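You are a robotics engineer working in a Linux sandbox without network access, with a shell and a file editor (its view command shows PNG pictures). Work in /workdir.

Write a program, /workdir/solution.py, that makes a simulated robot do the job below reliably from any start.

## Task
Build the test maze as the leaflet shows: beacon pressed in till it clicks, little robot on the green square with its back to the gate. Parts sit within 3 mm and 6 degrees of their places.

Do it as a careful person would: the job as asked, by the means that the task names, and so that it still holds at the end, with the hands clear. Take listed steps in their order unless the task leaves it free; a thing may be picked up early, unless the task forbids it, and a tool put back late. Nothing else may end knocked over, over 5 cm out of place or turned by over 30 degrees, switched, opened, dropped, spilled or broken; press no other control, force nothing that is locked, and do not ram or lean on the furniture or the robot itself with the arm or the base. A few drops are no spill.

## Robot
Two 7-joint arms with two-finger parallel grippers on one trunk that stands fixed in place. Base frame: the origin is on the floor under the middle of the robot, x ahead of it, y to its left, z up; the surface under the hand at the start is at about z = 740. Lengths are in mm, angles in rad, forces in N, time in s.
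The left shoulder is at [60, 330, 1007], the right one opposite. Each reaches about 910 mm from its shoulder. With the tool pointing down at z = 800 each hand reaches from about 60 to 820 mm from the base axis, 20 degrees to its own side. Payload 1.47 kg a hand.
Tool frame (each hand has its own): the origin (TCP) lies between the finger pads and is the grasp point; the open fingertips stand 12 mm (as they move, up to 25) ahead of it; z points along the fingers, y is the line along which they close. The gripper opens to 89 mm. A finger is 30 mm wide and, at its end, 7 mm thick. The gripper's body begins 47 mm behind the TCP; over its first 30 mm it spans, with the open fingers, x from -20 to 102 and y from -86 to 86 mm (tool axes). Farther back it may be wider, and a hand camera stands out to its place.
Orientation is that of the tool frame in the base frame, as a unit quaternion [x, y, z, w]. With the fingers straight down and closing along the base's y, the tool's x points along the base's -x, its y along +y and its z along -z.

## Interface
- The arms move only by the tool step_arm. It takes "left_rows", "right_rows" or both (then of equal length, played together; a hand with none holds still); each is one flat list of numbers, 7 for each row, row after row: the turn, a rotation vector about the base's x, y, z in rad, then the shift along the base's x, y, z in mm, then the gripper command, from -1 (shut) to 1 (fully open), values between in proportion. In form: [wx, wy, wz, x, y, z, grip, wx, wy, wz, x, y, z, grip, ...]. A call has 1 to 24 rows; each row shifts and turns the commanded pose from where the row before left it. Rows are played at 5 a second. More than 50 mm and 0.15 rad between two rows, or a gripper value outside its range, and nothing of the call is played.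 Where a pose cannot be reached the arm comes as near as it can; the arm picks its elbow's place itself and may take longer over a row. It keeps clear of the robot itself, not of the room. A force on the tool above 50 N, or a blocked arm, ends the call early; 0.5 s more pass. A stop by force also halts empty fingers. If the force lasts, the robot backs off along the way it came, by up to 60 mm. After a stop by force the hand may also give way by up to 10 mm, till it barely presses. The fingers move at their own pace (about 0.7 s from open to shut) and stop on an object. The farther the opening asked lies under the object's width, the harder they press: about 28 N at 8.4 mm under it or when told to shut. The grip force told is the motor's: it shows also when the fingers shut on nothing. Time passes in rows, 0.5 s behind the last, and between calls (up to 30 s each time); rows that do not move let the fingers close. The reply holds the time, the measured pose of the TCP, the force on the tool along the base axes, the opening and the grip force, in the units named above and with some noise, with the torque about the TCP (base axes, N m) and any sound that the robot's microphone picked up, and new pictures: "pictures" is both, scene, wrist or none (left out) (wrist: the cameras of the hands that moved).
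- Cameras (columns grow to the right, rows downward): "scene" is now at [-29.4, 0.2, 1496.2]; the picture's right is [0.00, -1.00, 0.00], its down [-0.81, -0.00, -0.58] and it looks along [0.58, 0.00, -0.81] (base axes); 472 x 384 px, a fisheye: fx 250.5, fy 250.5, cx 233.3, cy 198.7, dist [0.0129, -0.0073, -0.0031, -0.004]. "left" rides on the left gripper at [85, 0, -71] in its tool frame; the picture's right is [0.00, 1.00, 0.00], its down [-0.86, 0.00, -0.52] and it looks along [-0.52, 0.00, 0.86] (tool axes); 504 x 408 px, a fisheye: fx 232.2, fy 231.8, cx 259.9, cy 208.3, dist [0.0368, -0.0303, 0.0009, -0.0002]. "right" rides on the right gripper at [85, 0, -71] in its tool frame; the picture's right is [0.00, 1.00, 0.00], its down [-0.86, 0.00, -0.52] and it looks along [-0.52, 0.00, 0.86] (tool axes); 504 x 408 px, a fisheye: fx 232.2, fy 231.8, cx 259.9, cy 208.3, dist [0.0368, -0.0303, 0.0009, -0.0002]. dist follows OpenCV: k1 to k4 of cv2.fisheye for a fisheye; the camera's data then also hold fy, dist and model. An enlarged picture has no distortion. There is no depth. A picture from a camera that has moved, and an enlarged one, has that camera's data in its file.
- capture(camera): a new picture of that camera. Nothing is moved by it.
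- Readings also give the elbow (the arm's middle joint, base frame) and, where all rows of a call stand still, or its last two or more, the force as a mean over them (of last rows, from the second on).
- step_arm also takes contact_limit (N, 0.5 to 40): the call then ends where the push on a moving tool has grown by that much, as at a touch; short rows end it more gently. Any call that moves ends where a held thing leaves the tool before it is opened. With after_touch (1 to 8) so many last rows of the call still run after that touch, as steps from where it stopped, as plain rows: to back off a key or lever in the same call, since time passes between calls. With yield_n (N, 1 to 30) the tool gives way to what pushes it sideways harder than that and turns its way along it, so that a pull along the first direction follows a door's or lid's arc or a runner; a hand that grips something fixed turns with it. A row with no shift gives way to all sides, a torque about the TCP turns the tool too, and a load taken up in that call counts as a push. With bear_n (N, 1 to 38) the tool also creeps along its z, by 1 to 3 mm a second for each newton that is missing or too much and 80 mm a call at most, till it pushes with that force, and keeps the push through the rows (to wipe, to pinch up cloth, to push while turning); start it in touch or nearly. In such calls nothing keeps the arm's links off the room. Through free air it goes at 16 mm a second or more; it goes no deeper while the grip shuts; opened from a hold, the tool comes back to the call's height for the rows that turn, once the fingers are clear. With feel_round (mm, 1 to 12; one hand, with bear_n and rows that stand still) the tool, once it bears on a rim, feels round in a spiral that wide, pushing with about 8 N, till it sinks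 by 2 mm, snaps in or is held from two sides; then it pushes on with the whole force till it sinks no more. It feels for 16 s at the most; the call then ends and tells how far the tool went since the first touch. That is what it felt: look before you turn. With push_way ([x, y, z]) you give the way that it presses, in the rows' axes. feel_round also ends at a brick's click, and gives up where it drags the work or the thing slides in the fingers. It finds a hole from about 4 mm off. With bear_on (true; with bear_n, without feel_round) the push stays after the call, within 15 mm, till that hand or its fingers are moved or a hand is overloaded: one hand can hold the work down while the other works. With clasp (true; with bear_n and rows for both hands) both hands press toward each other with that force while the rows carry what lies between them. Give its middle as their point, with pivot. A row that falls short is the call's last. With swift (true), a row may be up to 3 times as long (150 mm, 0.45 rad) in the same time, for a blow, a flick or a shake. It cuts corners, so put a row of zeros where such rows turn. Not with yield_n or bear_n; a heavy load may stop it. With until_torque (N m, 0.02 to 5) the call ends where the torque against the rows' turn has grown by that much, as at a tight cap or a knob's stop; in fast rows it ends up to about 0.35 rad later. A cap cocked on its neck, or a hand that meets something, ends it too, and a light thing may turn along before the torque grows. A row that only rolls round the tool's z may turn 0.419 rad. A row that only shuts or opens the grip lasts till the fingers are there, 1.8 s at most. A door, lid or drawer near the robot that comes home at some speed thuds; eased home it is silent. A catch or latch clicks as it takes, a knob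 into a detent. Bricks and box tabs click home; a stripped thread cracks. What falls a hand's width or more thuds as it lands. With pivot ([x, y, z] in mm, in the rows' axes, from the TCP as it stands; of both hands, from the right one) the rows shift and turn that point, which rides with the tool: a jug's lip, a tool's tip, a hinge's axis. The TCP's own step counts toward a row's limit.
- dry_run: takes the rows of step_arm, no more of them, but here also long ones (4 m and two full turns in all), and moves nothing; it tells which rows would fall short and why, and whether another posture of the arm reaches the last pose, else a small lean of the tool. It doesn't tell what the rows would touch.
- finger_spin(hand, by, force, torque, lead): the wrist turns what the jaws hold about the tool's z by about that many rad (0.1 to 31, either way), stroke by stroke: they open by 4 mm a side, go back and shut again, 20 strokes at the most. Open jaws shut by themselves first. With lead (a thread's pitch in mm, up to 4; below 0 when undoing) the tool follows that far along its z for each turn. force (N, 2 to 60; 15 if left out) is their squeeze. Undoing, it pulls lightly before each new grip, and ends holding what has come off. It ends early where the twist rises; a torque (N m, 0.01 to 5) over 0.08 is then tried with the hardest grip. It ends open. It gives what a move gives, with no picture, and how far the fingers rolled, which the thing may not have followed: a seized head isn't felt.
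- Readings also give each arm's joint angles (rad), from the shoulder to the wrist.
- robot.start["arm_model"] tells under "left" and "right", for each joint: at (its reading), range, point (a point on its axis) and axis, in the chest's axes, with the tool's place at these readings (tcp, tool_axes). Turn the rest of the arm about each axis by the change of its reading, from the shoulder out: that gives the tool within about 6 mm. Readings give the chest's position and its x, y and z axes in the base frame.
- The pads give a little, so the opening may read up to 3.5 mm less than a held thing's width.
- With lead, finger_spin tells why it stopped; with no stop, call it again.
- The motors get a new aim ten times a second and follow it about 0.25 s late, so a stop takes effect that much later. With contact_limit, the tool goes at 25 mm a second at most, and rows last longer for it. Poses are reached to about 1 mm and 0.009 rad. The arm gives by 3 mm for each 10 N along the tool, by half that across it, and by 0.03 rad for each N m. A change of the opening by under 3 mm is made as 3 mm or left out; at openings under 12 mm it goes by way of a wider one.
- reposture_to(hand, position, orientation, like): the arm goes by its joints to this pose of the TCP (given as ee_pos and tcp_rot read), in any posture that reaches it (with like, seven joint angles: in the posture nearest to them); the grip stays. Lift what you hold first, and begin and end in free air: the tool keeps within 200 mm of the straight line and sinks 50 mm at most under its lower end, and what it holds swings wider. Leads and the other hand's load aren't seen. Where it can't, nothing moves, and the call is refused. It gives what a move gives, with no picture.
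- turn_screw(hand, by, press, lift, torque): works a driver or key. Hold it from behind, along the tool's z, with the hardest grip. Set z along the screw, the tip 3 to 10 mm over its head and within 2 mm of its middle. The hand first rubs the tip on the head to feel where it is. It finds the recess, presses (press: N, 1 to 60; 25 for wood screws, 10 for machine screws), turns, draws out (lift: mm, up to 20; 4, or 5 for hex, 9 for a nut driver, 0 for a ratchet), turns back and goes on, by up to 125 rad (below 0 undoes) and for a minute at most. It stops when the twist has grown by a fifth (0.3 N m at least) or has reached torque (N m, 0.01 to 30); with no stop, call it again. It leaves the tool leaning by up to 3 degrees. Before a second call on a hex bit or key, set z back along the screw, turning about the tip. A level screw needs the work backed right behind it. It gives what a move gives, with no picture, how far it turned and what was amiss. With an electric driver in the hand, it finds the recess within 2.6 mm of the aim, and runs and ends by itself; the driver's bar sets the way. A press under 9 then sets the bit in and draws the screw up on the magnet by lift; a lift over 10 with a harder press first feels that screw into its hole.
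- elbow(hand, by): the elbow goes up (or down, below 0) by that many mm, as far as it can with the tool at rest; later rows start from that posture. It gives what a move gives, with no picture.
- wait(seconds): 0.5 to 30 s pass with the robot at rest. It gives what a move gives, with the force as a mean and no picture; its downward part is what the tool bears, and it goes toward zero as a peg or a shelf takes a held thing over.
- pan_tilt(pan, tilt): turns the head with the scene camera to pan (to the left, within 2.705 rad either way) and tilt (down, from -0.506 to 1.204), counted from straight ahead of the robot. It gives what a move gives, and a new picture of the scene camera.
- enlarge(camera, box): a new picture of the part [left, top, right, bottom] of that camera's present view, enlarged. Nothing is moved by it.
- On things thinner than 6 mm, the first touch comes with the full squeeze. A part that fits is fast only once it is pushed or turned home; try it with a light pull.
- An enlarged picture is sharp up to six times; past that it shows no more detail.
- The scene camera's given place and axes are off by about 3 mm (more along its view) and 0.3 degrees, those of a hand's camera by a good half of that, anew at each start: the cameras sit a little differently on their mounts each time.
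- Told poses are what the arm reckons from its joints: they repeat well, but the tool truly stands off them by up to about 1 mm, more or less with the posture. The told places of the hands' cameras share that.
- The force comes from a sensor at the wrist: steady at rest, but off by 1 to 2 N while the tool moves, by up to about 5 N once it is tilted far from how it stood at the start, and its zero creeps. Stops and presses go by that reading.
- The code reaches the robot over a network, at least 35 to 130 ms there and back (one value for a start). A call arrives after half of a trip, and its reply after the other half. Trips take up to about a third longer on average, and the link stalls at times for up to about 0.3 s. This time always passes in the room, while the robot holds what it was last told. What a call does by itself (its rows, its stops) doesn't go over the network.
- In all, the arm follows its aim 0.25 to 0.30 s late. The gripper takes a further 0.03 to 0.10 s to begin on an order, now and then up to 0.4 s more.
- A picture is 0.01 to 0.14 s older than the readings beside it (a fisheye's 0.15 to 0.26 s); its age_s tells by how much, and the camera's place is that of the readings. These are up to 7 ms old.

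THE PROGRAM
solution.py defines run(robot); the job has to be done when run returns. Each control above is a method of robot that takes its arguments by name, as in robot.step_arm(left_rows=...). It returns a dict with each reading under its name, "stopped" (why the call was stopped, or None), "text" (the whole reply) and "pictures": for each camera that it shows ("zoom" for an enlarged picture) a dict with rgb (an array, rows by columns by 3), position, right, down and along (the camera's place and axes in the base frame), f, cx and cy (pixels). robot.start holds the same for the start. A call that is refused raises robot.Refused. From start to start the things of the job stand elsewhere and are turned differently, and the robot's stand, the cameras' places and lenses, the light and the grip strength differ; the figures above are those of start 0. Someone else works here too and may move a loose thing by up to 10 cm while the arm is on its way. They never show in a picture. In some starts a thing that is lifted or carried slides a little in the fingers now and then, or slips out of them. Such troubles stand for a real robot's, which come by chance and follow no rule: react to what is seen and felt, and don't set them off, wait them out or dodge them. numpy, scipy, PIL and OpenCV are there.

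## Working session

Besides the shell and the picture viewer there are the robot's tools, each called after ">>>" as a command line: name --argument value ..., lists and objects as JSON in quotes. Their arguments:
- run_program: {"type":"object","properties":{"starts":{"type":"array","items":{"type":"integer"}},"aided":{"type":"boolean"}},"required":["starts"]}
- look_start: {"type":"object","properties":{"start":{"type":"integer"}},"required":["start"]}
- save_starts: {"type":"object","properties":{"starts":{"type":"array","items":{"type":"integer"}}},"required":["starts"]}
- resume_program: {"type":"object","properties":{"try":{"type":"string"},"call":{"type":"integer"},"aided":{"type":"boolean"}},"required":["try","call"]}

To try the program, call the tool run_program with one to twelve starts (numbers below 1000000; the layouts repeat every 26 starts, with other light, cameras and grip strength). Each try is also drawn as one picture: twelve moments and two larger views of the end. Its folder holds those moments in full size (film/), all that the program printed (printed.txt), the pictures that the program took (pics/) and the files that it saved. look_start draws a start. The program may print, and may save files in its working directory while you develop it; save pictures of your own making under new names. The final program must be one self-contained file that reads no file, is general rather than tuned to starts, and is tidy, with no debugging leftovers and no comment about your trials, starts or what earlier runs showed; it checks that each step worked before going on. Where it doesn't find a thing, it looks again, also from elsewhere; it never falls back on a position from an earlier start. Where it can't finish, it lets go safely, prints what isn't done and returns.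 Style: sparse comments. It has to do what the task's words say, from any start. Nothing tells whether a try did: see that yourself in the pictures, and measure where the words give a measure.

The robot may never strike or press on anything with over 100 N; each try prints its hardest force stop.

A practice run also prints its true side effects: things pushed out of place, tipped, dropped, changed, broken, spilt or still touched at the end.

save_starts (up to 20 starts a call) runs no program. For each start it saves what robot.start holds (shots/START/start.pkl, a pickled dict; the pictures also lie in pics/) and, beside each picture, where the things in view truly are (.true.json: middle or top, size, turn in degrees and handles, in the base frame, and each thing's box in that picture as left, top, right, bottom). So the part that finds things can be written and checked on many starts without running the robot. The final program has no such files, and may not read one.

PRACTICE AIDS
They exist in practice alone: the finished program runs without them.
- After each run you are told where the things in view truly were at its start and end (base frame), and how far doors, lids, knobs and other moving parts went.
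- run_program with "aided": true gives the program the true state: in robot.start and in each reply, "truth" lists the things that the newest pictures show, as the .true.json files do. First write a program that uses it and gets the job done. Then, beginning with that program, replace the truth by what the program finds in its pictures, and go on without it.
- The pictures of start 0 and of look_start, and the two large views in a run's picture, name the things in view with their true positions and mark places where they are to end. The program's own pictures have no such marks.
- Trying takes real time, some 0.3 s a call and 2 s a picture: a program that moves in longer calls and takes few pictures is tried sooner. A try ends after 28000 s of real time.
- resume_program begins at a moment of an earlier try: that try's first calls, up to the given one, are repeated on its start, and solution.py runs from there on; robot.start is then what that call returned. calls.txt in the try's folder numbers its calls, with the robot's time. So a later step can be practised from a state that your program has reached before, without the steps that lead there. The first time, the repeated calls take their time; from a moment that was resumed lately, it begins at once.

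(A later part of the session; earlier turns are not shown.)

```bash
cd /workdir && sed -n 1,290p src/70_job.py
```

```text
# ---------------------------------------------------------------- the job

WALLS = [((0, 1), (1, 1)), ((2, 0), (2, 1)), ((2, 1), (2, 2)), ((1, 2), (2, 2)), ((1, 2), (1, 3)), ((2, 3), (2, 4))]
# How far each part goes down into the board or between its posts, and the push that it may take.
ENTRY = {'post': PEG, 'beacon': PEG, 'wall': HEIGHT, 'gate': HEIGHT, 'robot': 0.0}
PUSH = {'post': 14, 'beacon': 32, 'wall': 9, 'gate': 9, 'robot': 3}
MOST_MOVES, MOST_TROUBLES = 90, 25


def steps_of(walls):
    """The leaflet's steps: the kind of part, and its places in the board's frame from left to right."""
    slots = sorted((slot(*link) for link in walls), key=lambda pose: -pose[1, 3])
    return [('post', [frame(node(*n)) for n in sorted(HOLES, key=lambda n: n[1])]), ('beacon', [frame(SOCKET)]),
            ('wall', slots[:3]), ('wall', slots[3:]), ('robot', [frame(START + 0.7 * X)]), ('gate', [slot(*GATEWAY)])]


class Job:
    def __init__(self, robot):
        self.rig, self.Refused = Rig(robot), robot.Refused
        self.parked = {hand: arm.postures(pointing_down((230, 480 * arm.side, 1120), 90 * arm.side)[None])[0][0]
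                       for hand, arm in self.rig.arms.items()}
        self.scene = self.planner = self.load = self.lost_at = None
        self.calibrated, self.clicked = set(), False
        self.steps = steps_of(WALLS)

    # ------------------------------------------------------------ moving

    def body(self, hand):
        """The hand and its load as boxes in the tool's frame."""
        boxes, halves = hand_boxes(self.rig.width(hand))
        if self.load and self.load.hand == hand:
            shape = SHAPES[self.load.kind]
            return np.vstack([boxes, inverse(self.load.grasp) @ shape.boxes]), np.vstack([halves, shape.halves])
        return boxes, halves

    def is_parked(self, hand):
        return apart(self.rig.tool(hand), self.rig.arms[hand].tool(self.parked[hand])) < 20

    def travel(self, hand, joints):
        """Brings an arm to a posture through free air, with the other arm out of the way."""
        for other in HANDS:
            if other != hand:
                self.park(other)
        self.go(hand, joints)

    def park(self, hand):
        if not self.is_parked(hand):
            self.go(hand, self.parked[hand])

    def go(self, hand, joints):
        self.rise(hand)
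        for attempt in range(4):
            try:
                start = self.rig.joints(hand)
                for posture in self.planner.path(hand, start, joints, self.body(hand), self.scene.things(), not attempt):
                    stopped = self.rig.reposture(hand, posture)
                    self.check_load()
                    if stopped:
                        raise Trouble('the arm was stopped on its way')
                return
            except self.Refused as refusal:
                log('refused', refusal)
                self.rise(hand, extra=60 * (attempt + 1))
        raise Trouble('the arm refuses the way')

    def carry(self, tool):
        """Brings the load over a pose of the tool: low and straight if the arm can, else by its joints."""
        rig, hand = self.rig, self.load.hand
        self.rise(hand)
        end = self.planner.hover(hand, tool, self.load.width, self.load)
        for track in self.planner.tracks(hand, rig.joints(hand), end, tool, self.body(hand), self.scene.things()):
            if rig.can_trace(hand, np.vstack([track, tool[None]])):
                stopped = rig.trace(hand, track, 22)
                self.check_load()
                log('  carried', stopped, apart(track[-1], rig.tool(hand)), rig.joints(hand) - end)
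                if stopped:
                    raise Trouble('the arm was stopped on its way')
                if apart(track[-1], rig.tool(hand)) < 5:
                    return
                break
            log('  dry run fails')
        log('  by joints')
        self.go(hand, end)
        rig.step(hand, rest=1)
        self.check_load()

    def settle(self, hand, pose, **options):
        """Moves straight to a pose."""
        for _ in range(3):
            stopped = self.rig.glide(hand, pose, rest=1, **options)
            self.check_load()
            if stopped:
                raise Trouble('the hand met something')
            if apart(pose, self.rig.aims[hand]) < 0.1:
                return
        raise Trouble('the hand fell short')

    def descend(self, hand, pose, limit=8.0, pace=5.0):
        """Goes over a pose and down to it along the pads, until a touch. Gives how far it stays short."""
        rig, up = self.rig, way_up(pose)
        over = shifted(pose, up * max((rig.aims[hand] - pose)[2, 3], 0) / up[2])
        if apart(over, rig.aims[hand]) > 0.3:
            self.settle(hand, over, pace=10)
        for _ in range(3):
            before = rig.aims[hand]
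            stopped = rig.glide(hand, pose, pace=pace, rest=1, contact_limit=limit)
            self.check_load()
            short = (rig.aims[hand] - pose)[2, 3]
            if not stopped or short < 4 or apart(before, rig.aims[hand]) < 1.5:
                break
        log('  descend', bool(stopped), (rig.tool(hand) - pose)[:3, 3])
        return short

    def rise(self, hand, pace=12.0, extra=0.0):
        """Lifts the hand, along its pads, until it and its load are above all that is low."""
        tool, (boxes, halves) = self.rig.tool(hand), self.body(hand)
        lack, up = self.planner.clear_level(self.load) + extra - bottoms(tool @ boxes, halves).min(), way_up(tool)
        if lack > 5:
            stopped = self.rig.step(hand, up * lack / up[2], pace=pace, rest=1)
            self.check_load()
            if stopped or (self.rig.tool(hand) - tool)[2, 3] < lack - 20:
                raise Trouble('the hand could not rise')

    def check_load(self):
        if self.load and self.rig.width(self.load.hand) < self.load.width - 5:
            kind, self.lost_at, self.load = self.load.kind, self.held()[0].middle, None
            raise Trouble(f'the {kind} slipped out')

    # ------------------------------------------------------------ looking

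    def tiled(self, camera, xs, ys, level):
        tiles = [self.rig.look(camera, combinations(x, y, (level - 10, level + 30)))
                 for x in zip(xs, xs[1:]) for y in zip(ys, ys[1:])]
        return mosaic(tiles, level, (xs[0], xs[-1]), (min(ys), max(ys)), 0.85)

    def overview(self):
        """The whole table from the head, with both arms aside."""
        self.rig.aim_head(0.0, 0.8)
        view = self.tiled('scene', (270, 560, 960), np.linspace(-640, 640, 5), 750)
        self.rig.gains['scene'] *= balance(view)
        return view

    def hold_camera(self, hand, eye):
        """Brings a hand's camera to about this place, looking down and outward."""
        options = combinations((0, -30, -60, -100, -150), (0, -40), (0, 15, 22, 30, 38))
        tools = turn(Y, -options[:, 2]) @ pointing_down((0, 0, 0), 90 * self.rig.arms[hand].side)
        tools[:, :3, 3] = eye + options[:, :2] @ [X, Z] - (tools @ self.rig.mounts[hand])[:, :3, 3]
        joints, cost = self.planner.reach(hand, tools, self.scene.things(), 0)
        if not np.isfinite(cost).any():
            raise Trouble('a view is out of reach')
        self.travel(hand, joints[(cost + options @ (-1 / 100, -1 / 170, 1 / 35)).argmin()])
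        self.rig.grip(hand, FULL_OPEN)

    def overlook(self, hand, eye, xs):
        """One side of the table from a hand's camera."""
        self.hold_camera(hand, eye)
        if hand not in self.calibrated and self.rig.calibrate(hand):
            self.calibrated.add(hand)
        view = self.tiled(hand, xs, self.rig.arms[hand].side * np.array((-60, 160, 380, 620)), self.scene.table + 10)
        view.mark(self.scene.fixtures + view.hand)
        self.rig.gains[hand] *= balance(view)
        view.known[:] = 0
        return view

    def board_in(self, views, search=2.5):
        """Where some views have the board."""
        board, others = self.scene.board, self.scene.parts + self.held()
        matcher = Matcher(views[:1], board.middle, board.shape.radius, 1.0).choose(board.shape, 400, board.pose, others)
        steps = np.linspace(-2 * search, 2 * search, 13)
        pose = matcher.best(shifted(board.pose, combinations(steps, steps, [0])))[0]
        sight = unit(board.middle - views[0].eye)
        axes = np.array([unit(np.cross(sight, X)), np.cross(sight, unit(np.cross(sight, X))), sight]).T
        pose = matcher.climb(board.shape, pose, (search / 3, search / 3, search, 0, 0, 0.2), 5, 120, axes)
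        pose, share = refine(board.shape, pose, views, others, pose, (3, 3, 3, 0.3, 0.3, 0.4))
        log('  board', (pose - board.pose)[:3, 3], np.degrees(difference(pose, board.pose)[1]), '%.2f' % share)
        return pose if share > 0.45 else None

    def find_board(self):
        for hand in HANDS:
            self.rig.reposture(hand, self.parked[hand])
        view = self.overview()
        grid = combinations(range(470, 780, 7), range(-231, 232, 7), [740 + SLAB], range(-12, 13, 3))
        board = locate('board', [view], frame(grid[:, :3]) @ turn(Z, grid[:, 3]), (3, 3, 0.1, 0.02, 0.02, 1))
        if board is None:
            raise Trouble('the board is not to be seen')
        self.scene = Scene(board)
        self.scene.find_edges(view)
        self.scene.find_fixtures([view])
        self.planner = Planner(self.rig.arms, self.scene, self.parked)
        return view

    def survey(self, overview=None):
        """Finds the fixtures and all loose parts afresh, from the head and from both hands."""
        scene, views = self.scene, []
        x, y, _ = scene.board.pose[:3, 3]
        elsewhere = RNG.uniform(-1, 1, 3) * (50, 90, 30) * (overview is None)
        for hand in HANDS:
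            side = y / 2 + 160 * self.rig.arms[hand].side
            for eye, xs in (((x + 100, side, 440), (400, 680, 960)), ((440, side, 400), (260, 600))):
                views.append(self.overlook(hand, eye + elsewhere + scene.table * Z, xs))
        if overview is None:
            self.park(HANDS[-1])
            overview = self.overview()
        views = [overview] + views
        boards = [self.board_in([view], 8) for view in views]
        sure = [board for board in boards[1::2] if board is not None]
        if not sure:
            raise Trouble('the board does not show well')
        scene.move_board(levelled(np.mean(sure, 0)))
        scene.table = scene.board.pose[2, 3] - SLAB
        for view, board in zip(views, boards):
            if board is not None:
                view.pose = scene.board.pose @ inverse(board) @ view.pose
        scene.parts = [part for part in scene.parts if part.goal is not None]
        scene.find_fixtures([views[0], views[1], views[3]])
        scene.discover(views)
        scene.trim()
        keep('survey', views, scene)
        log('survey', scene.board.pose[:3, 3], [(str(p), round(float(lean(p.pose))), round(float(p.quality), 2)) for p in scene.loose()])

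    def inspect(self, hand, point, radius):
        view = self.rig.look(hand, around(point, radius, 40))
        self.scene.update(view, point, radius, self.held())
        keep('inspect', [view], self.scene, self.held())

    def search(self):
        """Looks for parts that are missing: where one was lost, then everywhere."""
        point, self.lost_at = self.lost_at, None
        if point is not None:
            point = np.r_[point[:2], self.scene.table + SLAB]
            hand = HANDS[int(point[1] < 0)]
            self.hold_camera(hand, point + (0, -70 * self.rig.arms[hand].side, 290))
            self.inspect(hand, point, 170)
        if self.scene.lacking():
            self.survey()

    def held(self):
        if not self.load:
            return []
        return [Thing(self.load.kind, self.rig.tool(self.load.hand) @ inverse(self.load.grasp))]

    def measure_load(self):
        """Corrects the grasp by how the part shows between the fingers. Gives the view."""
        move, part, tool = self.load, self.held()[0], self.rig.tool(self.load.hand)
        view = self.rig.look(move.hand, around(part.middle, part.shape.radius + 8, part.shape.radius + 4))
        view.mark(self.scene.things(), 1.0)
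        matcher = Matcher([view], part.middle, part.shape.radius + 20, 0.4)
        fits = []
        for reach in (1.5, 4, 8):
            pose = part.pose
            for spread in (reach, 1):
                matcher.choose(part.shape, 250, pose)
                pose = matcher.climb(part.shape, pose, (spread, 0.3, spread, 0, 2 * spread, 0), 6, 200, tool[:3, :3])
            pose, share = refine(part.shape, pose, [view], [], pose, (1.5, 0.7, 1.5, 0.7, 2, 0.7), tool[:3, :3], reach=1.0)
            score, most = matcher.choose(part.shape, 300, pose).rate(pose[None])
            fits.append((share + score[0] / most[0], pose))
            shift, twist = difference(pose, part.pose)
            log('  load', reach, shift @ tool[:3, :3], np.degrees(twist @ tool[:3, :3]), '%.2f %.2f' % (share, score[0] / most[0]))
            if share > 0.75:
                break
        quality, pose = max(fits, key=lambda fit: fit[0])
        keep('load', [view], None, [Thing(part.kind, pose)], [part], self.scene)
        if quality < 0.6:
            raise Trouble(f'the {part.kind} does not show well in the hand')
        move.grasp = inverse(pose) @ tool
        return view

    # ------------------------------------------------------------ taking and setting down

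    def find_again(self, kind, pose):
        """The loose part of a kind that is at about this pose, if there is one."""
        for part in self.scene.loose(kind):
            off, turned = misfit(kind, part.pose, pose)
            if off < 10 and turned < 9:
                part.pose = nearest_twin(kind, part.pose, pose)
                return part
        self.lost_at = pose[:3, 3]
        return None

    def take(self, part, move):
        """Looks at a part from close by and takes it. Says whether it was where the move has it."""
        rig, hand, planned = self.rig, move.hand, part.pose
        self.travel(hand, self.planner.hover(hand, planned @ move.grasp, FULL_OPEN))
        rig.grip(hand, FULL_OPEN)
        for radius in (120, part.shape.radius + 15):
            self.inspect(hand, part.middle, radius)
            part = self.find_again(move.kind, planned)
            if part is None:
                return False
            log('  seen', (part.pose - planned)[:3, 3], np.degrees(difference(part.pose, planned)[1]), '%.2f' % part.quality)
```

```bash
cd /workdir && sed -n 290,540p src/70_job.py
```

```text
            log('  seen', (part.pose - planned)[:3, 3], np.degrees(difference(part.pose, planned)[1]), '%.2f' % part.quality)
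            tool, others = part.pose @ move.grasp, self.scene.things(part)
            (gap,), (cost,) = self.planner.room(tool[None], move.width, others, OPEN_GAPS)
            if not np.isfinite(cost + self.planner.table_cost(tool[None], move.width)[0]):
                return False
            if radius > 100:
                self.come_near(hand, tool)
        try:
            rig.grip(hand, move.width + 2 * gap)
            short = self.descend(hand, tool, 5, 4)
            if short > 3:
                raise Trouble(f'the fingers met something at the {part}')
            if short > 0.1:
                rig.step(hand, way_up(tool))
            offset = (inverse(tool) @ rig.tool(hand))[:3, 3]
            rig.grip(hand, max(move.width - 10, 0))
            log('  grip', rig.width(hand), rig.force(hand))
            if not move.width - 4 < rig.width(hand) < move.width + 2:
                raise Trouble(f'the grasp of the {part} failed')
        except Trouble:
            part.misses.append(tool)
            rig.grip(hand, move.width + 2 * gap)
            raise
        self.scene.parts.remove(part)
        self.load = move
        move.grasp = move.grasp @ frame(offset * (1, 0, 1))
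        self.rise(hand, 6)
        return True

    def come_near(self, hand, tool):
        """Lowers the open hand toward a pose as far as it stays well clear of everything."""
        boxes, halves = hand_boxes(FULL_OPEN)
        swept = [np.concatenate(pair) for pair in zip((boxes, halves), boxes_of((span(16), span(45), (-50, 25))))]
        up = way_up(tool)
        poses = shifted(tool, up * np.arange(10, (self.rig.aims[hand] - tool)[2, 3], 5)[:, None] / up[2])
        free = clearance(poses[:, None] @ swept[0], swept[1], self.scene.things(), 10, 110 * up) > 7
        if free.any() and self.descend(hand, poses[free.argmax()]) > 1:
            raise Trouble('the hand met something')

    def aim(self):
        """Holds the load just over its place, by what the hand's camera shows of both. Gives the tool's last pose."""
        move = self.load
        for _ in range(5):
            place = self.scene.board.pose @ move.goal
            wide = self.rig.look(move.hand, around(place[:3, 3] + 15 * Z, 130, 20))
            board = self.board_in([wide, self.measure_load()])
            if board is None:
                raise Trouble('the board does not show well')
            keep('aim', [wide], None, [Thing('board', board)] + self.held())
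            self.scene.move_board(board)
            seated = board @ move.goal @ move.grasp
            if not np.isfinite(self.planner.room(seated[None], move.width, self.scene.things(), RELEASE_GAPS)[1][0]):
                raise Trouble(f'the {move.kind} sits badly in the hand')
            pose = shifted(seated, (ENTRY[move.kind] + 4) * Z)
            near = apart(pose, self.rig.aims[move.hand]) < 3
            log(' aim', (pose - self.rig.aims[move.hand])[:3, 3], np.degrees(difference(pose, self.rig.aims[move.hand])[1]))
            if near:
                self.settle(move.hand, pose)
                return seated
            if (pose - self.rig.aims[move.hand])[2, 3] > 0:
                self.settle(move.hand, pose, pace=5)
            elif self.descend(move.hand, pose) > 1:
                self.rig.step(move.hand, 10 * Z, rest=1)
        raise Trouble(f'the {move.kind} could not be held over its place')

    def insert(self):
        """Lowers the load into its place, and tries anew where it catches."""
        move, rig = self.load, self.rig
        for attempt in range(4):
            seated, limit = self.aim(), min(PUSH[move.kind] * (1 + attempt / 3), 38)
            rig.heard, depth = '', (rig.aims[move.hand] - seated)[2, 3] + 2 + limit / 3
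            if attempt > 1:
                rig.step(move.hand, RNG.uniform(-0.8, 0.8, 3) * (1, 1, 0))
            stopped = rig.step(move.hand, -depth * Z, pace=2, contact_limit=limit)
            self.check_load()
            short = (rig.tool(move.hand) - seated)[2, 3]
            log(' seat', attempt, (rig.tool(move.hand) - seated)[:3, 3], rig.force(move.hand), bool(stopped), 'click' in rig.heard)
            if move.kind == 'beacon':
                self.clicked = 'click' in rig.heard
            if short < 2 or (move.kind == 'beacon' and short < 6):
                return
            rig.step(move.hand, (ENTRY[move.kind] + 4 - short) * Z, pace=4, rest=1)
            self.check_load()
        raise Trouble(f'the {move.kind} does not go in')

    def let_go(self):
        """Opens the fingers as far as there is room, and rises. Gives the part as it was left."""
        move, part, rig = self.load, self.held()[0], self.rig
        (gap,), _ = self.planner.room(rig.tool(move.hand)[None], move.width, self.scene.things(), RELEASE_GAPS)
        self.load = None
        rig.grip(move.hand, move.width + 2 * max(gap, RELEASE_GAPS[-1][0]))
        log('  release', gap, rig.width(move.hand))
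        self.scene.parts.append(part)
        self.rise(move.hand, 8)
        rig.open(move.hand)
        return part

    def check_place(self, hand, part, goal):
        """Notes a part as placed if the hand's camera shows it there."""
        place = self.scene.board.pose @ goal
        wide = self.rig.look(hand, around(place[:3, 3] + 15 * Z, 130, 20))
        close = self.rig.look(hand, around(part.middle, part.shape.radius + 15, part.shape.radius))
        board = self.board_in([wide, close])
        if board is not None:
            self.scene.move_board(board)
        place, others = self.scene.board.pose @ goal, self.scene.things(part)
        close.mark(others + close.hand, 1.0)
        matcher = Matcher([close], part.middle, part.shape.radius + 15, 0.4).choose(part.shape, 250, place, others)
        pose = matcher.climb(part.shape, place, (0.7, 0.7, 1.5, 1, 1, 1))
        part.pose, share = refine(part.shape, pose, [close], others, place, (1, 1, 2, 2, 2, 3), reach=1.0)
        off, turned = misfit(part.kind, part.pose, place)
        log(' placed', (part.pose - place)[:3, 3], np.degrees(difference(part.pose, place)[1]), '%.2f' % share)
        keep('placed', [close], None, [part], [Thing(part.kind, place)], self.scene)
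        if share > 0.5 and off < 2 and turned < 4:
            part.goal, part.pose = goal, place
        else:
            self.scene.update(wide, part.middle, 90)

    def set_down(self):
        """Lowers the load onto the table."""
        move = self.load
        self.measure_load()
        tool = move.target @ move.grasp
        if self.descend(move.hand, shifted(tool, 6 * Z)) > 1:
            raise Trouble(f'the {move.kind} met something')
        self.measure_load()
        self.descend(move.hand, shifted(move.target @ move.grasp, -4 * Z), 3, 1)

    def put(self):
        move, hand = self.load, self.load.hand
        self.carry(move.target @ move.grasp)
        if move.goal is None:
            self.set_down()
            self.inspect(hand, self.let_go().middle, 90)
        else:
            self.insert()
            self.check_place(hand, self.let_go(), move.goal)

    def unload(self):
        self.rise(self.load.hand)
        self.load = self.planner.unloading(self.load, self.held()[0].pose, self.scene.things())
        self.put()

    def press_beacon(self, beacon):
        """Presses on the beacon's top with the shut fingers."""
        top = apply(beacon.pose, 62.2 * Z[None])[0]
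        tools = pointing_down(top + fingertip(0) * Z, np.arange(0, 360, 30))
        hand = min(HANDS, key=lambda h: self.planner.reach(h, tools, self.scene.things())[1].min())
        tool = tools[self.planner.reach(hand, tools, self.scene.things())[1].argmin()]
        self.travel(hand, self.planner.hover(hand, tool, 0))
        self.rig.grip(hand, 0)
        self.descend(hand, shifted(tool, 8 * Z))
        self.rig.heard = ''
        self.rig.step(hand, -24 * Z, pace=1.5, contact_limit=38)
        log(' press', (self.rig.tool(hand) - tool)[:3, 3], 'click' in self.rig.heard)
        self.clicked = 'click' in self.rig.heard
        self.rise(hand)

    # ------------------------------------------------------------ the order of work

    def open_places(self, step):
        kind, goals = step
        done = [part.goal for part in self.scene.parts if part.kind == kind and part.goal is not None]
        return [goal for goal in goals if not any(norm((goal - other)[:3, 3]) < 2 for other in done)]

    def aside(self, part):
        others = self.scene.things(part)
        picks, rests = self.planner.picks(part, others), STANDING[part.kind] + LYING[part.kind]
        return self.planner.set_asides(part.kind, picks, others, rests)[:1]

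    def choose(self, step):
        """The part to move next for a step, and how."""
        scene, kind = self.scene, step[0]
        strays = [part for part in scene.loose() if scene.on_board(part)]
        for part in strays:
            moves = self.aside(part) if part.kind != kind else []
            if moves:
                return part, moves
        parts = sorted(scene.loose(kind), key=lambda part: -part.middle[1])
        for group in ([part for part in parts if part in strays], parts):
            plans = []
            for stops, part in itertools.product((0, 2), group):
                others, rank = scene.things(part), parts.index(part)
                places = [scene.board.pose @ goal for goal in self.open_places(step)]
                free = part_clearance(kind, np.array(places), [p for p in scene.loose() if p is not part], sweep=80 * Z) > 2
                places = list(itertools.compress(places, free))
                if places:
                    moves, cost = self.planner.route(part, places[min(rank, len(places) - 1)], others, stops)
                    if moves:
                        moves[-1].goal = inverse(scene.board.pose) @ moves[-1].target
                        plans.append((cost + 3 * (rank >= len(places)), part, moves))
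                        if plans[-1][0] < GOOD_MOVE + stops * EXTRA_MOVE:
                            break
            if plans:
                return min(plans, key=lambda plan: plan[0])[1:]
        for part in sorted(scene.loose(), key=lambda p: min([norm(p.middle - q.middle) for q in parts if q is not p] + [999])):
            if any(0 < norm(part.middle - other.middle) < 110 for other in parts):
                moves = self.aside(part)
                if moves:
                    return part, moves
        raise Trouble(f'no way was found to bring a {kind}')

    def advance(self):
        """Does the next thing that is due. Says whether there was any."""
        if self.load:
            self.unload()
            return True
        step = next((step for step in self.steps if self.open_places(step)), None)
        beacons = [part for part in self.scene.parts if part.kind == 'beacon' and part.goal is not None]
        if beacons and not self.clicked:
            self.press_beacon(beacons[0])
            self.clicked = True
            return True
        if step is None:
            return False
        if self.scene.lacking() and (self.lost_at is not None or not self.scene.loose(step[0])):
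            self.search()
        part, moves = self.choose(step)
        log('MOVE', part, [(m.hand, int(m.width), round(float(m.cost), 1)) for m in moves], self.rig.now['clock'])
        if self.take(part, moves[0]):
            self.lost_at = None
            self.put()
        return True

    def build(self):
        self.survey(self.find_board())
        troubles = 0
        for _ in range(MOST_MOVES):
            try:
                if troubles > MOST_TROUBLES or not self.advance():
                    break
            except Trouble as trouble:
                print(f'{str(trouble).capitalize()}.')
                troubles += 1


def run(robot):
    job = Job(robot)
    job.build()
    for hand in HANDS:
        job.park(hand)
```

```bash
cd /workdir; grep -v '^      >>' runs/019_start0/debug.txt | cut -c1-200 | sed -n 1,20p; grep -n '>>' runs/019_start0/debug.txt | cut -d: -f2- | sort | uniq -c | sort -rn | head -30
```

```text
  board [-4.98 -5.53  7.75] [ 0.2  -0.33  0.19] 0.40
  board [-7.64 -8.42 -1.43] [ 0.16 -0.12  0.09] 0.82
  board [-8.06 -7.7  -2.14] [0.09 0.06 0.05] 0.74
  board [-9.24 -8.01 -1.65] [-0.2  -0.2  -0.05] 0.78
  board [-9.32 -9.   -2.8 ] [-0.31  0.19 -0.  ] 0.73
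   [k001 survey c42]
survey [615.81   0.43 753.72] [('robot at [530, 498, 765]', 0, 0.5), ('beacon at [434, 416, 750]', 90, 0.42), ('gate at [469, -303, 757]', 0, 0.39), ('wall at [480, -210, 757]', 0, 0.64), ('wall at [7
MOVE post at [561, 421, 762] [('left', 16, 0.2)] 30.6
   [k002 inspect c46]
  seen [ 0.83  0.35 -0.06] [ 0.01 -0.03  0.22] 0.75
  descend False [0.15 0.1  0.23]
   [k003 inspect c49]
  seen [ 0.58 -0.02  0.22] [-0.01 -0.01 -0.24] 0.77
  descend False [-0.33 -0.48 -0.05]
  grip 16.0 [-0.3  0.3  0.2]
  carried None 1.3944198340088212 [ 0.04  0.   -0.04 -0.01  0.02  0.   -0.01]
  load 1.5 [-0.15 -0.01 -0.2 ] [-0.09 -0.19  0.15] 0.82 0.17
   [k004 load c58]
  board [1.03 0.31 0.03] [ 0.1  -0.03  0.1 ] 0.86
   [k005 aim c58]
      1       >> stopped in row 7 (right hand): the held thing left the tool; the commanded pose is now the measured one
      1       >> heard: snap
```

```bash
cd /workdir && grep -n -E '^MOVE|^!!|seat|placed \[|press|click' runs/019_start0/debug.txt | cut -c1-170
```

```text
8:MOVE post at [561, 421, 762] [('left', 16, 0.2)] 30.6
28: seat 0 [ 0.04 -0.46 -0.12] [-1.5  0.7  0. ] True False
31: placed [ 0.44 -0.27  0.76] [-0.07  0.2  -0.14] 0.91
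33:MOVE post at [638, 398, 762] [('left', 16, 0.2)] 106.1
53: seat 0 [ 0.19 -0.12  0.34] [-0.6  0.3  1.1] True False
56: placed [ 0.31 -0.27  0.82] [0.02 0.27 0.12] 0.96
58:MOVE post at [439, 303, 762] [('left', 16, 0.4)] 147.1
80: seat 0 [ 0.53 -0.03  0.18] [-5.1  3.   8.7] False False
83: placed [0.43 0.18 0.65] [-0.11  0.04 -0.17] 0.96
85:MOVE post at [749, 249, 762] [('left', 16, 0.3)] 190.7
87:MOVE post at [746, 239, 762] [('left', 16, 0.3)] 196.7
107: seat 0 [ 0.16 -0.52 -0.  ] [-5.   4.2  9.9] False False
110: placed [ 0.32 -0.36  0.94] [-0.03  0.21  0.18] 0.92
112:MOVE post at [413, 236, 762] [('right', 16, 0.3)] 238.1
132: seat 0 [-0.13  0.29  8.39] [-0.7  0.   0.3] True False
138: seat 1 [0.39 0.39 0.41] [-1.  -0.5  1.2] True False
141: placed [0.21 0.09 0.77] [-0.07  0.27  0.08] 0.86
143:MOVE post at [707, 224, 762] [('left', 16, 0.5)] 293.2
163: seat 0 [ 0.16 -0.24  0.46] [-4.1  3.1  8.3] False False
166: placed [ 0.34 -0.4   0.97] [-0.05  0.09  0.31] 0.94
168:MOVE beacon at [435, 417, 750] [('left', 24, 1.1), ('right', 24, 2.7)] 340.4
187:MOVE beacon at [355, 3, 750] [('right', 24, 2.8)] 385.2
217:!! The board does not show well.
231:MOVE beacon at [600, -447, 750] [('right', 24, 3.0)] 453.3
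250:!! The beacon does not show well in the hand.
262:MOVE beacon at [450, -447, 750] [('right', 24, 3.0)] 516.1
281:!! The beacon does not show well in the hand.
293:MOVE beacon at [450, -450, 774] [('right', 24, 1.9)] 576.6
317: seat 0 [3.33 0.69 3.34] [-5.6 -4.  17.3] False False
320: placed [ 0.14 -1.84  0.27] [-0.21 -2.48  0.33] 0.10
322:MOVE beacon at [673, 123, 767] [('right', 24, 7.2)] 620.4
325:MOVE beacon at [673, 123, 766] [('left', 24, 2.1), ('right', 24, 2.8)] 627.8
344:MOVE beacon at [350, 1, 750] [('right', 24, 3.1)] 679.4
380:!! The beacon does not show well in the hand.
394:MOVE beacon at [452, -449, 750] [('right', 24, 2.7)] 748.8
424:!! The board does not show well.
438:MOVE beacon at [599, -448, 750] [('right', 24, 3.2)] 807.6
447:!! The beacon slipped out.
449:MOVE beacon at [599, -461, 750] [('right', 24, 2.7)] 833.3
452:MOVE beacon at [600, -462, 750] [('right', 24, 3.0)] 842.8
486: seat 0 [ 1.68  0.01 -1.37] [-3.6 -3.7 12.5] False False
489: placed [-0.7  -0.02  0.95] [-0.14 -0.73 -0.15] 0.84
493: press [ 2.8  -1.21  0.15] False
494:MOVE wall at [480, -210, 757] [('left', 10, 1.7)] 910.3
515: seat 0 [-0.23  0.35  0.08] [-1.6  2.3  7.1] False False
518: placed [-0.21 -0.78  1.1 ] [-0.15 -0.34  0.18] 0.96
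520:MOVE wall at [389, -220, 757] [('left', 10, 0.3)] 955.1
540: seat 0 [ 0.39 -0.39  1.47] [ 0.1  1.  -0.6] True False
543: placed [ 0.91 -0.14  1.43] [ 0.05 -1.11 -0.04] 0.96
545:MOVE wall at [698, -231, 762] [('right', 10, 0.6)] 997.5
565: seat 0 [-0.15 -0.55 36.91] [-0.4 -0.4  1.8] True False
571: seat 1 [-0.   -1.17  0.49] [-2.  -1.8  9.8] False False
574: placed [ 0.03 -0.94  0.57] [-0.27 -0.01 -0.07] 0.98
576:MOVE wall at [376, -325, 757] [('right', 10, 1.3)] 1053.7
596: seat 0 [ 0.57  0.67 -0.  ] [-1.5 -1.1  9. ] False False
599: placed [0.3  0.79 0.44] [0.02 0.7  0.08] 0.97
601:MOVE wall at [786, -276, 757] [('right', 74, 1.2), ('right', 10, 0.4)] 1104.7
618:MOVE wall at [350, 151, 757] [('right', 10, 0.4)] 1145.3
638: seat 0 [ 0.09 -0.15 37.04] [-0.4  0.1  0.5] True False
644: seat 1 [ 2.4  -0.23 37.22] [-0.7  0.   0.9] True False
650: seat 2 [ 4.1   0.82 35.69] [-0.9 -0.2  1.4] True False
662: seat 3 [ 2.74  1.11 18.04] [-2.7 -0.3  1.9] True False
663:!! The wall does not go in.
677:MOVE wall at [374, 157, 757] [('right', 10, 0.4)] 1231.9
697: seat 0 [0.36 0.07 0.32] [-0.4  0.   1.2] True False
700: placed [ 0.59 -0.1   0.79] [ 0.16 -0.13 -0.2 ] 0.98
702:MOVE wall at [874, -179, 757] [('right', 74, 2.1), ('right', 10, 0.5)] 1277.0
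721:MOVE wall at [346, 156, 757] [('right', 10, 0.5)] 1324.5
741: seat 0 [-0.46  0.11  0.13] [0.8 0.1 1.4] True False
744: placed [-0.26  0.41  1.14] [-0.04 -0.38  0.11] 0.98
746:MOVE robot at [530, 499, 764] [('left', 30, 0.2)] 1368.6
748:MOVE robot at [536, 495, 772] [('left', 24, 0.7)] 1378.2
750:MOVE robot at [530, 498, 765] [('left', 30, 0.2)] 1385.5
774: seat 0 [ 0.3  -0.18 -0.71] [-0.7  0.1 -1.4] True False
777: placed [-0.06  0.08 -0.59] [0.58 0.22 0.59] 0.62
779:MOVE gate at [462, -306, 783] [('right', 10, 6.7)] 1432.4
781:MOVE gate at [467, -305, 770] [('left', 10, 5.7)] 1442.0
783:MOVE gate at [462, -304, 782] [('left', 10, 5.8)] 1453.7
791:!! The grasp of the gate at [461, -301, 783] failed.
792:MOVE gate at [461, -301, 783] [('left', 10, 7.4)] 1471.9
794:MOVE gate at [457, -304, 752] [('right', 74, 8.1), ('left', 10, 5.1)] 1480.8
796:MOVE gate at [457, -304, 752] [('right', 74, 9.0), ('right', 10, 5.2)] 1495.8
798:MOVE gate at [458, -303, 747] [('right', 74, 3.2), ('right', 74, 7.4), ('left', 10, 5.1)] 1505.7
800:MOVE gate at [462, -304, 751] [('right', 74, 8.2), ('left', 10, 5.0)] 1513.7
802:MOVE gate at [461, -303, 750] [('right', 74, 4.8), ('right', 10, 5.3)] 1523.2
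804:MOVE gate at [458, -304, 751] [('right', 74, 9.3), ('left', 10, 5.1)] 1534.6
806:MOVE gate at [458, -304, 748] [('right', 74, 4.0), ('left', 10, 5.5)] 1543.9
808:MOVE gate at [458, -304, 751] [('right', 74, 9.3), ('left', 10, 5.0)] 1554.3
810:MOVE gate at [458, -304, 748] [('right', 74, 3.9), ('right', 10, 5.2)] 1563.8
829:MOVE gate at [398, -425, 757] [('right', 10, 5.2)] 1614.5
849: seat 0 [-0.38 -0.11 -0.31] [ 0.8 -0.6  2.5] True False
852: placed [-0.17 -1.06 -0.82] [-0.76 -0.45 -0.06] 0.99
854:!! real 1285 cpu 218 calls 966 clock 1663
```

```bash
cd /workdir && sed -n 168,325p runs/019_start0/debug.txt | cut -c1-150; sed -n 480,494p runs/019_start0/debug.txt
```

```text
MOVE beacon at [435, 417, 750] [('left', 24, 1.1), ('right', 24, 2.7)] 340.4
   [k047 inspect c214]
  seen [-0.02 -0.16  0.03] [ 0.1  -0.01  0.11] 0.76
  descend False [-0.12 -0.03  0.  ]
   [k048 inspect c217]
  seen [-0.64 -0.85  0.28] [ 0.36 -0.   -0.04] 0.73
  descend False [ 0.2   0.12 -0.24]
  grip 23.5 [-0.6  0.8 -0.1]
  by joints
  load 1.5 [ 0.   -0.13 -0.49] [-0.03  0.45 -0.12] 0.81 0.43
   [k049 load c226]
  descend False [-0.16 -0.2   0.16]
  load 1.5 [ 0.35 -0.07 -0.32] [-0.    0.09 -0.1 ] 0.72 0.52
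  load 4 [0.11 0.02 0.  ] [ 0.01 -0.06  0.02] 0.71 0.51
  load 8 [-6.39  0.16  6.93] [-0.03 -2.68  0.01] 0.35 0.52
   [k050 load c229]
  descend True [-0.08 -0.32  4.42]
  release 5.0 33.6
   [k051 inspect c236]
MOVE beacon at [355, 3, 750] [('right', 24, 2.8)] 385.2
   [k052 inspect c242]
  seen [-1.45  0.23  0.31] [-0.11  0.07  0.55] 0.72
  descend False [0.99 0.45 0.44]
   [k053 inspect c245]
  seen [-1.45  0.11  0.28] [ 0.22 -0.42  0.21] 0.78
  descend False [ 0.61 -0.08 -0.03]
  grip 23.5 [ 0.6 -1.4  3.5]
  carried None 1.3089121858955641 [ 0.19  0.01 -0.29 -0.02  0.32  0.06 -0.16]
  load 1.5 [-1.86  0.04  2.8 ] [-0.1  -0.88  0.06] 0.59 0.47
  load 4 [-2.38  0.09  4.19] [-0.43  1.55  0.26] 0.51 0.48
  load 8 [-2.84  0.07  5.46] [-0.5   4.12  0.3 ] 0.46 0.49
   [k054 load c255]
  board [-1.65 -0.39 -0.58] [ 0.03 -0.01 -0.06] 0.84
   [k055 aim c255]
 aim [ -2.76  -2.43 -50.67] [-0.79  0.33 -0.05]
  descend False [-0.12 -0.24  0.22]
  load 1.5 [0.3  0.   0.67] [ 0.28  5.62 -0.16] 0.66 0.52
  load 4 [-10.35   1.17   9.02] [-0.51  1.48  0.24] 0.32 0.58
  load 8 [-16.8    0.14  11.94] [-0.23 -1.    0.12] 0.31 0.61
   [k056 load c259]
  board [ 0.5   0.05 -0.24] [ 0.07 -0.02  0.12] 0.77
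   [k057 aim c259]
 aim [-1.84 -4.04 -1.48] [ 5.11 -2.55  0.13]
  descend False [0.32 0.2  0.4 ]
  load 1.5 [-1.22 -0.06  2.03] [-0.51  0.07  0.41] 0.50 0.53
  load 4 [-10.67  -0.01   8.3 ] [-0.12 -4.08  0.08] 0.18 0.58
  load 8 [-14.59  -0.11  11.32] [-0.02 -4.56  0.02] 0.19 0.60
   [k058 load c263]
  board [ 5.05  6.67 12.87] [-0.31  0.01 -0.82] 0.26
!! The board does not show well.
  carried None 0.34640327677806926 [ 0.48  0.15 -0.58  0.03  0.36 -0.21 -0.2 ]
  load 1.5 [ 0.83  0.11 -1.62] [ 0.38 -1.32 -0.27] 0.52 0.82
  load 4 [ 0.38 -0.16 -0.34] [-0.12  1.88  0.25] 0.50 0.78
  load 8 [ 0.75  0.13 -1.39] [ 0.38 -0.88 -0.29] 0.55 0.82
   [k059 load c268]
  descend False [ 0.41 -0.13  0.23]
  load 1.5 [-0.06 -0.08  0.19] [ 0.07  0.43 -0.03] 0.51 0.84
  load 4 [-0.08 -0.08  0.37] [ 0.11  1.09 -0.07] 0.52 0.87
  load 8 [-0.07 -0.08  0.46] [ 0.08  1.48 -0.04] 0.48 0.85
   [k060 load c271]
  descend False [-0.51 -0.13  1.07]
  release 5.0 33.6
   [k061 inspect c277]
MOVE beacon at [600, -447, 750] [('right', 24, 3.0)] 453.3
   [k062 inspect c280]
  seen [ 0.45 -0.37  0.18] [0.01 0.41 0.23] 0.72
  descend False [ 0.32 -0.13  0.29]
   [k063 inspect c283]
  seen [ 0.24 -0.29  0.18] [0.01 0.21 0.09] 0.75
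  descend False [-0.32 -0.11 -0.51]
  grip 23.5 [ 0.2  0.9 -1.1]
  carried None 1.0757950541647152 [-0.34  0.07  0.59 -0.04 -0.56  0.21  0.2 ]
  load 1.5 [-1.    0.1   1.84] [-0.16 -3.08  0.08] 0.81 0.00
   [k064 load c293]
  board [-0.08 -0.25  0.54] [-0.26 -0.1  -0.23] 0.82
   [k065 aim c293]
 aim [  0.89  -0.   -50.18] [-0.44  2.98 -0.24]
  descend False [-0.63  1.11 -0.18]
  load 1.5 [-7.41  0.16  3.44] [-0.22 -3.52  0.14] 0.41 0.09
  load 4 [-24.91  -0.02  14.7 ] [ -0.01 -47.42   0.01] 0.16 0.12
  load 8 [-29.71   0.12  23.29] [  0.12 -46.36  -0.09] 0.07 0.14
   [k066 load c297]
!! The beacon does not show well in the hand.
  carried None 2.331644453284373 [-0.31 -0.08  0.37 -0.01 -0.17  0.08  0.14]
  load 1.5 [-2.9   0.04  3.27] [-0.09  0.64  0.13] 0.78 0.72
   [k067 load c303]
  descend False [-1.23  1.35 -0.81]
  load 1.5 [-1.06 -0.1   2.16] [0.07 1.64 0.04] 0.55 0.76
  load 4 [-1.18 -0.14  2.66] [-0.2   2.9   0.22] 0.55 0.75
  load 8 [-1.11 -0.05  2.43] [ 0.17  2.62 -0.09] 0.41 0.77
   [k068 load c306]
  descend True [-0.96  1.09  0.35]
  release 5.0 33.6
   [k069 inspect c312]
MOVE beacon at [450, -447, 750] [('right', 24, 3.0)] 516.1
   [k070 inspect c315]
  seen [-0.3  -0.08  0.15] [0.57 0.76 0.06] 0.71
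  descend False [-0.48 -0.72 -0.51]
   [k071 inspect c318]
  seen [-0.22  0.03 -0.01] [-0.44 -0.56  0.11] 0.76
  descend False [-1.29 -0.21 -0.84]
  grip 23.5 [ 1.5  1.2 -0.5]
  carried None 1.897006305841402 [-0.22  0.02  0.36 -0.02 -0.36  0.11  0.15]
  load 1.5 [ 0.84  0.24 -0.59] [-0.34 -0.98  0.22] 0.79 0.00
   [k072 load c329]
  board [-0.19  0.11 -0.09] [ 0.09  0.03 -0.01] 0.80
   [k073 aim c329]
 aim [  1.61   0.07 -51.79] [-0.32  1.01 -0.02]
  descend False [-1.8   0.35 -0.48]
  load 1.5 [-8.19  0.22  4.47] [-0.29 -9.15  0.19] 0.40 0.08
  load 4 [-22.74   0.14  14.07] [  0.   -44.38  -0.08] 0.19 0.10
  load 8 [-28.71  -0.35  22.32] [  0.11 -50.13  -0.08] 0.10 0.10
   [k074 load c333]
!! The beacon does not show well in the hand.
  carried None 2.5943145353093744 [ 0.21  0.   -0.24  0.01  0.08 -0.01 -0.07]
  load 1.5 [-0.69 -0.16  5.14] [-0.04  5.38  0.06] 0.68 0.76
  load 4 [-0.73 -0.13  5.19] [-0.2   5.31  0.16] 0.67 0.75
  load 8 [-11.94  -0.38  12.91] [ 0.3   0.92 -0.19] 0.31 0.75
   [k075 load c338]
  descend False [-2.    0.71 -1.11]
  load 1.5 [ 0.1   0.02 -0.19] [-0.16 -0.35  0.21] 0.76 0.47
   [k076 load c341]
  descend True [-1.41  0.69  2.93]
  release 5.0 33.6
   [k077 inspect c347]
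MOVE beacon at [450, -450, 774] [('right', 24, 1.9)] 576.6
   [k078 inspect c350]
  seen [ 1.44 -1.08  0.49] [ 0.02 -0.02 -0.33] 0.50
  descend False [ 0.08 -0.04  0.17]
   [k079 inspect c353]
  seen [ 1.23 -0.99  0.5 ] [ 0.02 -0.   -0.87] 0.55
  descend False [-0.03  0.17  0.36]
  grip 23.5 [ 0.6  0.7 -0.3]
  carried None 2.375470247112622 [-0.24  0.04  0.56 -0.03 -0.56  0.1   0.18]
  load 1.5 [-3.09 -0.23  3.55] [ 0.48 -3.07  0.25] 0.42 0.24
  load 4 [-11.3    0.23  -0.82] [  0.   -15.4   -0.01] 0.12 0.26
  load 8 [-21.21   0.87  -0.63] [  0.01 -19.04   0.03] 0.21 0.30
   [k080 load c363]
  board [ 0.72 -0.39  1.09] [-0.12  0.3   0.2 ] 0.75
   [k081 aim c363]
 aim [ -1.03   0.34 -47.23] [-0.66 -2.77  0.22]
  descend False [ 1.14 -0.63 -0.93]
  load 1.5 [-0.11 -0.08  0.3 ] [-0.08  0.79 -0.03] 0.51 0.25
  load 4 [-11.77  -0.26  -3.31] [ -0.03 -13.5   -0.03] 0.15 0.29
  load 8 [-32.99  -0.44   0.13] [  0.05 -22.8    0.04] 0.25 0.47
   [k082 load c367]
  board [-0.28  0.48  0.48] [-0.15  0.06 -0.06] 0.81
   [k083 aim c367]
 aim [0.61 0.38 0.43] [-0.07  0.85 -0.06]
 seat 0 [3.33 0.69 3.34] [-5.6 -4.  17.3] False False
  release 3.0 29.6
  board [ 0.49 -0.09 -0.86] [ 0.22 -0.29  0.05] 0.79
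 placed [ 0.14 -1.84  0.27] [-0.21 -2.48  0.33] 0.10
   [k084 placed c374]
MOVE beacon at [673, 123, 767] [('right', 24, 7.2)] 620.4
   [k085 inspect c378]
  seen [-0.28 -0.83 -0.31] [ 0.9  -1.9  -0.69] 0.56
MOVE beacon at [673, 123, 766] [('left', 24, 2.1), ('right', 24, 2.8)] 627.8
  load 1.5 [ 0.78  0.01 -1.32] [-0.13  0.8   0.11] 0.70 0.05
  load 4 [ 0.16  0.01 -0.21] [-0.04  0.12  0.06] 0.77 0.04
   [k125 load c531]
  board [0.33 0.18 0.23] [-0.12 -0.08 -0.06] 0.78
   [k126 aim c531]
 aim [ 0.57  0.24 -0.08] [-0.19 -0.2  -0.04]
 seat 0 [ 1.68  0.01 -1.37] [-3.6 -3.7 12.5] False False
  release 3.0 29.6
  board [-0.32 -0.22 -0.75] [0.25 0.02 0.07] 0.79
 placed [-0.7  -0.02  0.95] [-0.14 -0.73 -0.15] 0.84
   [k127 placed c538]
  descend False [-0.1   0.09  0.15]
      >> heard: snap
 press [ 2.8  -1.21  0.15] False
MOVE wall at [480, -210, 757] [('left', 10, 1.7)] 910.3
```

```bash
cd /workdir && cat dev/lib.py dev/ed.py dev/mont.py
```

```text
import glob,sys,json,pickle,time,os
sys.path.insert(0,'/workdir/dev')
exec(''.join(open(f).read() for f in sorted(glob.glob('/workdir/src/*.py'))))
from mont import mont
np.set_printoptions(precision=2,suppress=True,linewidth=170)
def loadpic(f):
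    d=json.load(open(f[:-4]+'.json'))
    d={k:(np.array(v) if isinstance(v,list) else v) for k,v in d.items()}
    d['rgb']=cv2.imread(f)[:,:,::-1].copy()
    return d
def asview(p,gain=(1.12,1,0.95)):
    R=Rotation.from_matrix(np.array([p['right'],p['down'],p['along']]).T).as_matrix()
    return View((p['rgb']/255*np.array(gain)).astype(np.float32),frame(p['position'],R),p['f'],(p['cx'],p['cy']))
def draw(view,things,k=1,gamma=0.8,others=(),col=(0,255,0)):
    im=np.clip(view.image**gamma*255,0,255).astype(np.uint8)[:,:,::-1]
    im=cv2.resize(im,None,fx=k,fy=k,interpolation=cv2.INTER_CUBIC if k>1 else cv2.INTER_AREA).copy()
    for t in things:
        e=t.shape.edges[outline(t.shape.edges,apply(inverse(t.pose),view.eye[None]))[0]]
        e=e[in_sight(t.shape,t.pose,e[:,:3],view,others)]
        for u,v in (view.project(apply(t.pose,e[:,:3]))+0.5)*k-0.5:
            cv2.circle(im,(int(round(u*8)),int(round(v*8))),8 if k>=1.5 else 4,col,-1,cv2.LINE_AA,3)
    return im
def truthpose(t):
    kind={'maze post':'post','maze wall':'wall','green gate':'gate','little robot':'robot'}.get(t['name'],t['name'])
    return kind,np.array(t['centre']),t['yaw'],t['tilt']
class Replay:
    """Plays a logged run back; raises StopIteration-like error at divergence."""
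    class Refused(Exception): pass
    class Diverged(BaseException): pass
    def __init__(s,d,strict=True):
        s.d=d; s.log=pickle.load(open(d+'/log.pkl','rb')); s.i=0; s.strict=strict
        nums=sorted({int(os.path.basename(f).split('_')[0]) for f in glob.glob(d+'/pics/*.png')})
        s.num=dict(zip([i for i,l in enumerate(s.log) if isinstance(l[2],dict) and l[2]['pictures']],nums))
        s.start=s.reply(0)
    def reply(s,i):
        r=s.log[i][2]
        if isinstance(r,str): raise s.Refused(r)
        r=dict(r); r['pictures']={c:dict(p,rgb=cv2.imread(f'{s.d}/pics/{s.num[i]:03d}_{c}.png')[:,:,::-1].copy()) for c,p in r['pictures'].items()}
        return r
    def __getattr__(s,name):
        def f(**kw):
            s.i+=1
            if s.i>=len(s.log) or s.log[s.i][0]!=name: raise s.Diverged(f'call {s.i}: {name}')
            return s.reply(s.i)
        return f
def truth_of(layout):
    out={}
    for f in glob.glob(f'/workdir/shots/{layout}/pics/*.true.json'):
        d=json.load(open(f)); d=d if isinstance(d,list) else d.get('things',d)
        for t in d: out[(t['name'],tuple(t['centre']))]=t
    return list(out.values())
def survey_views(d):
    R=Replay(d); rig=Rig(R); out={'scene':[],'left':[],'right':[]}; done=set()
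    while R.i+1<len(R.log):
        name,kw,_=R.log[R.i+1]
        if name=='enlarge':
            cam=kw['camera']
            if cam in HANDS and cam not in done: rig.calibrate(cam); done.add(cam); continue
            out[cam].append(rig.look(cam,np.zeros((1,3))))
        elif name=='pan_tilt': rig.aim_head(0,0)
        else: rig.call(name,**kw)
    s=int(d.split('start')[1])%26
    ph=[t for t in truth_of(s) if 'holder' in t['name']][0]; c=ph['centre']
    B=frame((c[0]+15,c[1]-300,755) if ph['name']=='post holder' else (c[0],c[1]+300,755))
    return out,B,s
SURVEYS=['/workdir/runs/010_start0']+sorted(glob.glob('/workdir/runs/011_*'))
def stored(s):
    L,B=pickle.load(open(f'/workdir/dev/sv{s}.pkl','rb')); ms=[]
    for im,pose,f,c,valid,hands in L:
        m=View(im.astype(np.float32),pose,f,c,valid.astype(np.float32)); m.hand=[Hand(h,88.8) for h in hands]; ms.append(m)
    return ms,B
PAL=np.array([(200,200,200),(0,0,255),(0,200,0),(0,255,255),(0,128,255),(255,80,0),(30,70,120)],np.float32)
def classes(v):
    e=np.maximum(v.evidence()[...,:DARK],0); return np.clip(e@PAL,0,255).astype(np.uint8)
class Kept:
    def __init__(s,d):
        s.d=d if d.startswith('/') else glob.glob('/workdir/runs/'+d+'*')[0]; s.items=pickle.load(open(s.d+'/kept.pkl','rb')); s.R=Replay(s.d)
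    def view(s,k,j=0):
        tag,pose,f,c=s.items[k-1]['views'][j]; call,cam,gain,tool,width=tag
        v=View(s.R.reply(call)['pictures']['zoom']['rgb']*(gain/np.float32(255)),pose,f,c)
        v.hand=[Hand(tool,width)] if tool is not None else []; v.tool=tool; v.width=width
        return v
    def things(s,k,key='world'):
        out=[]
        for kind,pose,goal in s.items[k-1][key] or []:
            t=Thing(kind,pose); t.goal=goal; t.quality=.7; out.append(t)
        return out
    def scene(s,k):
        th=s.things(k); sc=Scene(th[0]); sc.fixtures=[t for t in th if t.kind not in PARTS]; sc.parts=[t for t in th if t.kind in PARTS]
        return sc
def bgr(v,g=0.8): return np.clip(v.image**g*255,0,255).astype(np.uint8)[:,:,::-1].copy()
def sub(p,*pairs):
    p='/workdir/src/'+p if not p.startswith('/') else p
    s=open(p).read()
    for a,b in pairs:
        assert s.count(a)==1,(p,a,s.count(a))
        s=s.replace(a,b)
    open(p,'w').write(s)
def between(p,a,b,new):
    p='/workdir/src/'+p if not p.startswith('/') else p
    s=open(p).read(); i=s.index(a); j=s.index(b,i) if b else len(s)
    open(p,'w').write(s[:i]+new+s[j:])
import cv2,glob,numpy as np,sys
def mont(fs,cols,out,size=None,label=True):
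    ims=[]
    for f in fs:
        im=cv2.imread(f) if isinstance(f,str) else f
        if size:
            k=size/max(im.shape[:2]); im=cv2.resize(im,None,fx=k,fy=k,interpolation=cv2.INTER_AREA if k<1 else cv2.INTER_CUBIC)
        if label and isinstance(f,str): cv2.putText(im,f.split('/')[-1][:-4],(3,14),0,0.45,(0,255,255),1)
        ims.append(im)
    H=max(i.shape[0] for i in ims); W=max(i.shape[1] for i in ims)
    rows=-(-len(ims)//cols)
    m=np.zeros((rows*H,cols*W,3),np.uint8)
    for i,im in enumerate(ims): m[i//cols*H:i//cols*H+im.shape[0], i%cols*W:i%cols*W+im.shape[1]]=im
    cv2.imwrite(out,m)
if __name__=='__main__':
    cols=int(sys.argv[1]); size=int(sys.argv[2]); mont(sys.argv[3:],cols,'/workdir/pics/m.png',size or None)
```

```bash
cd /workdir && d=runs/019_start0; python3 dev/mont.py 4 420 $d/k049* $d/k054* $d/k056* $d/k058* $d/k064* $d/k066* $d/k074* $d/k076* $d/k080* $d/k082* $d/k084* $d/k125*
```

```text
(no output)
```

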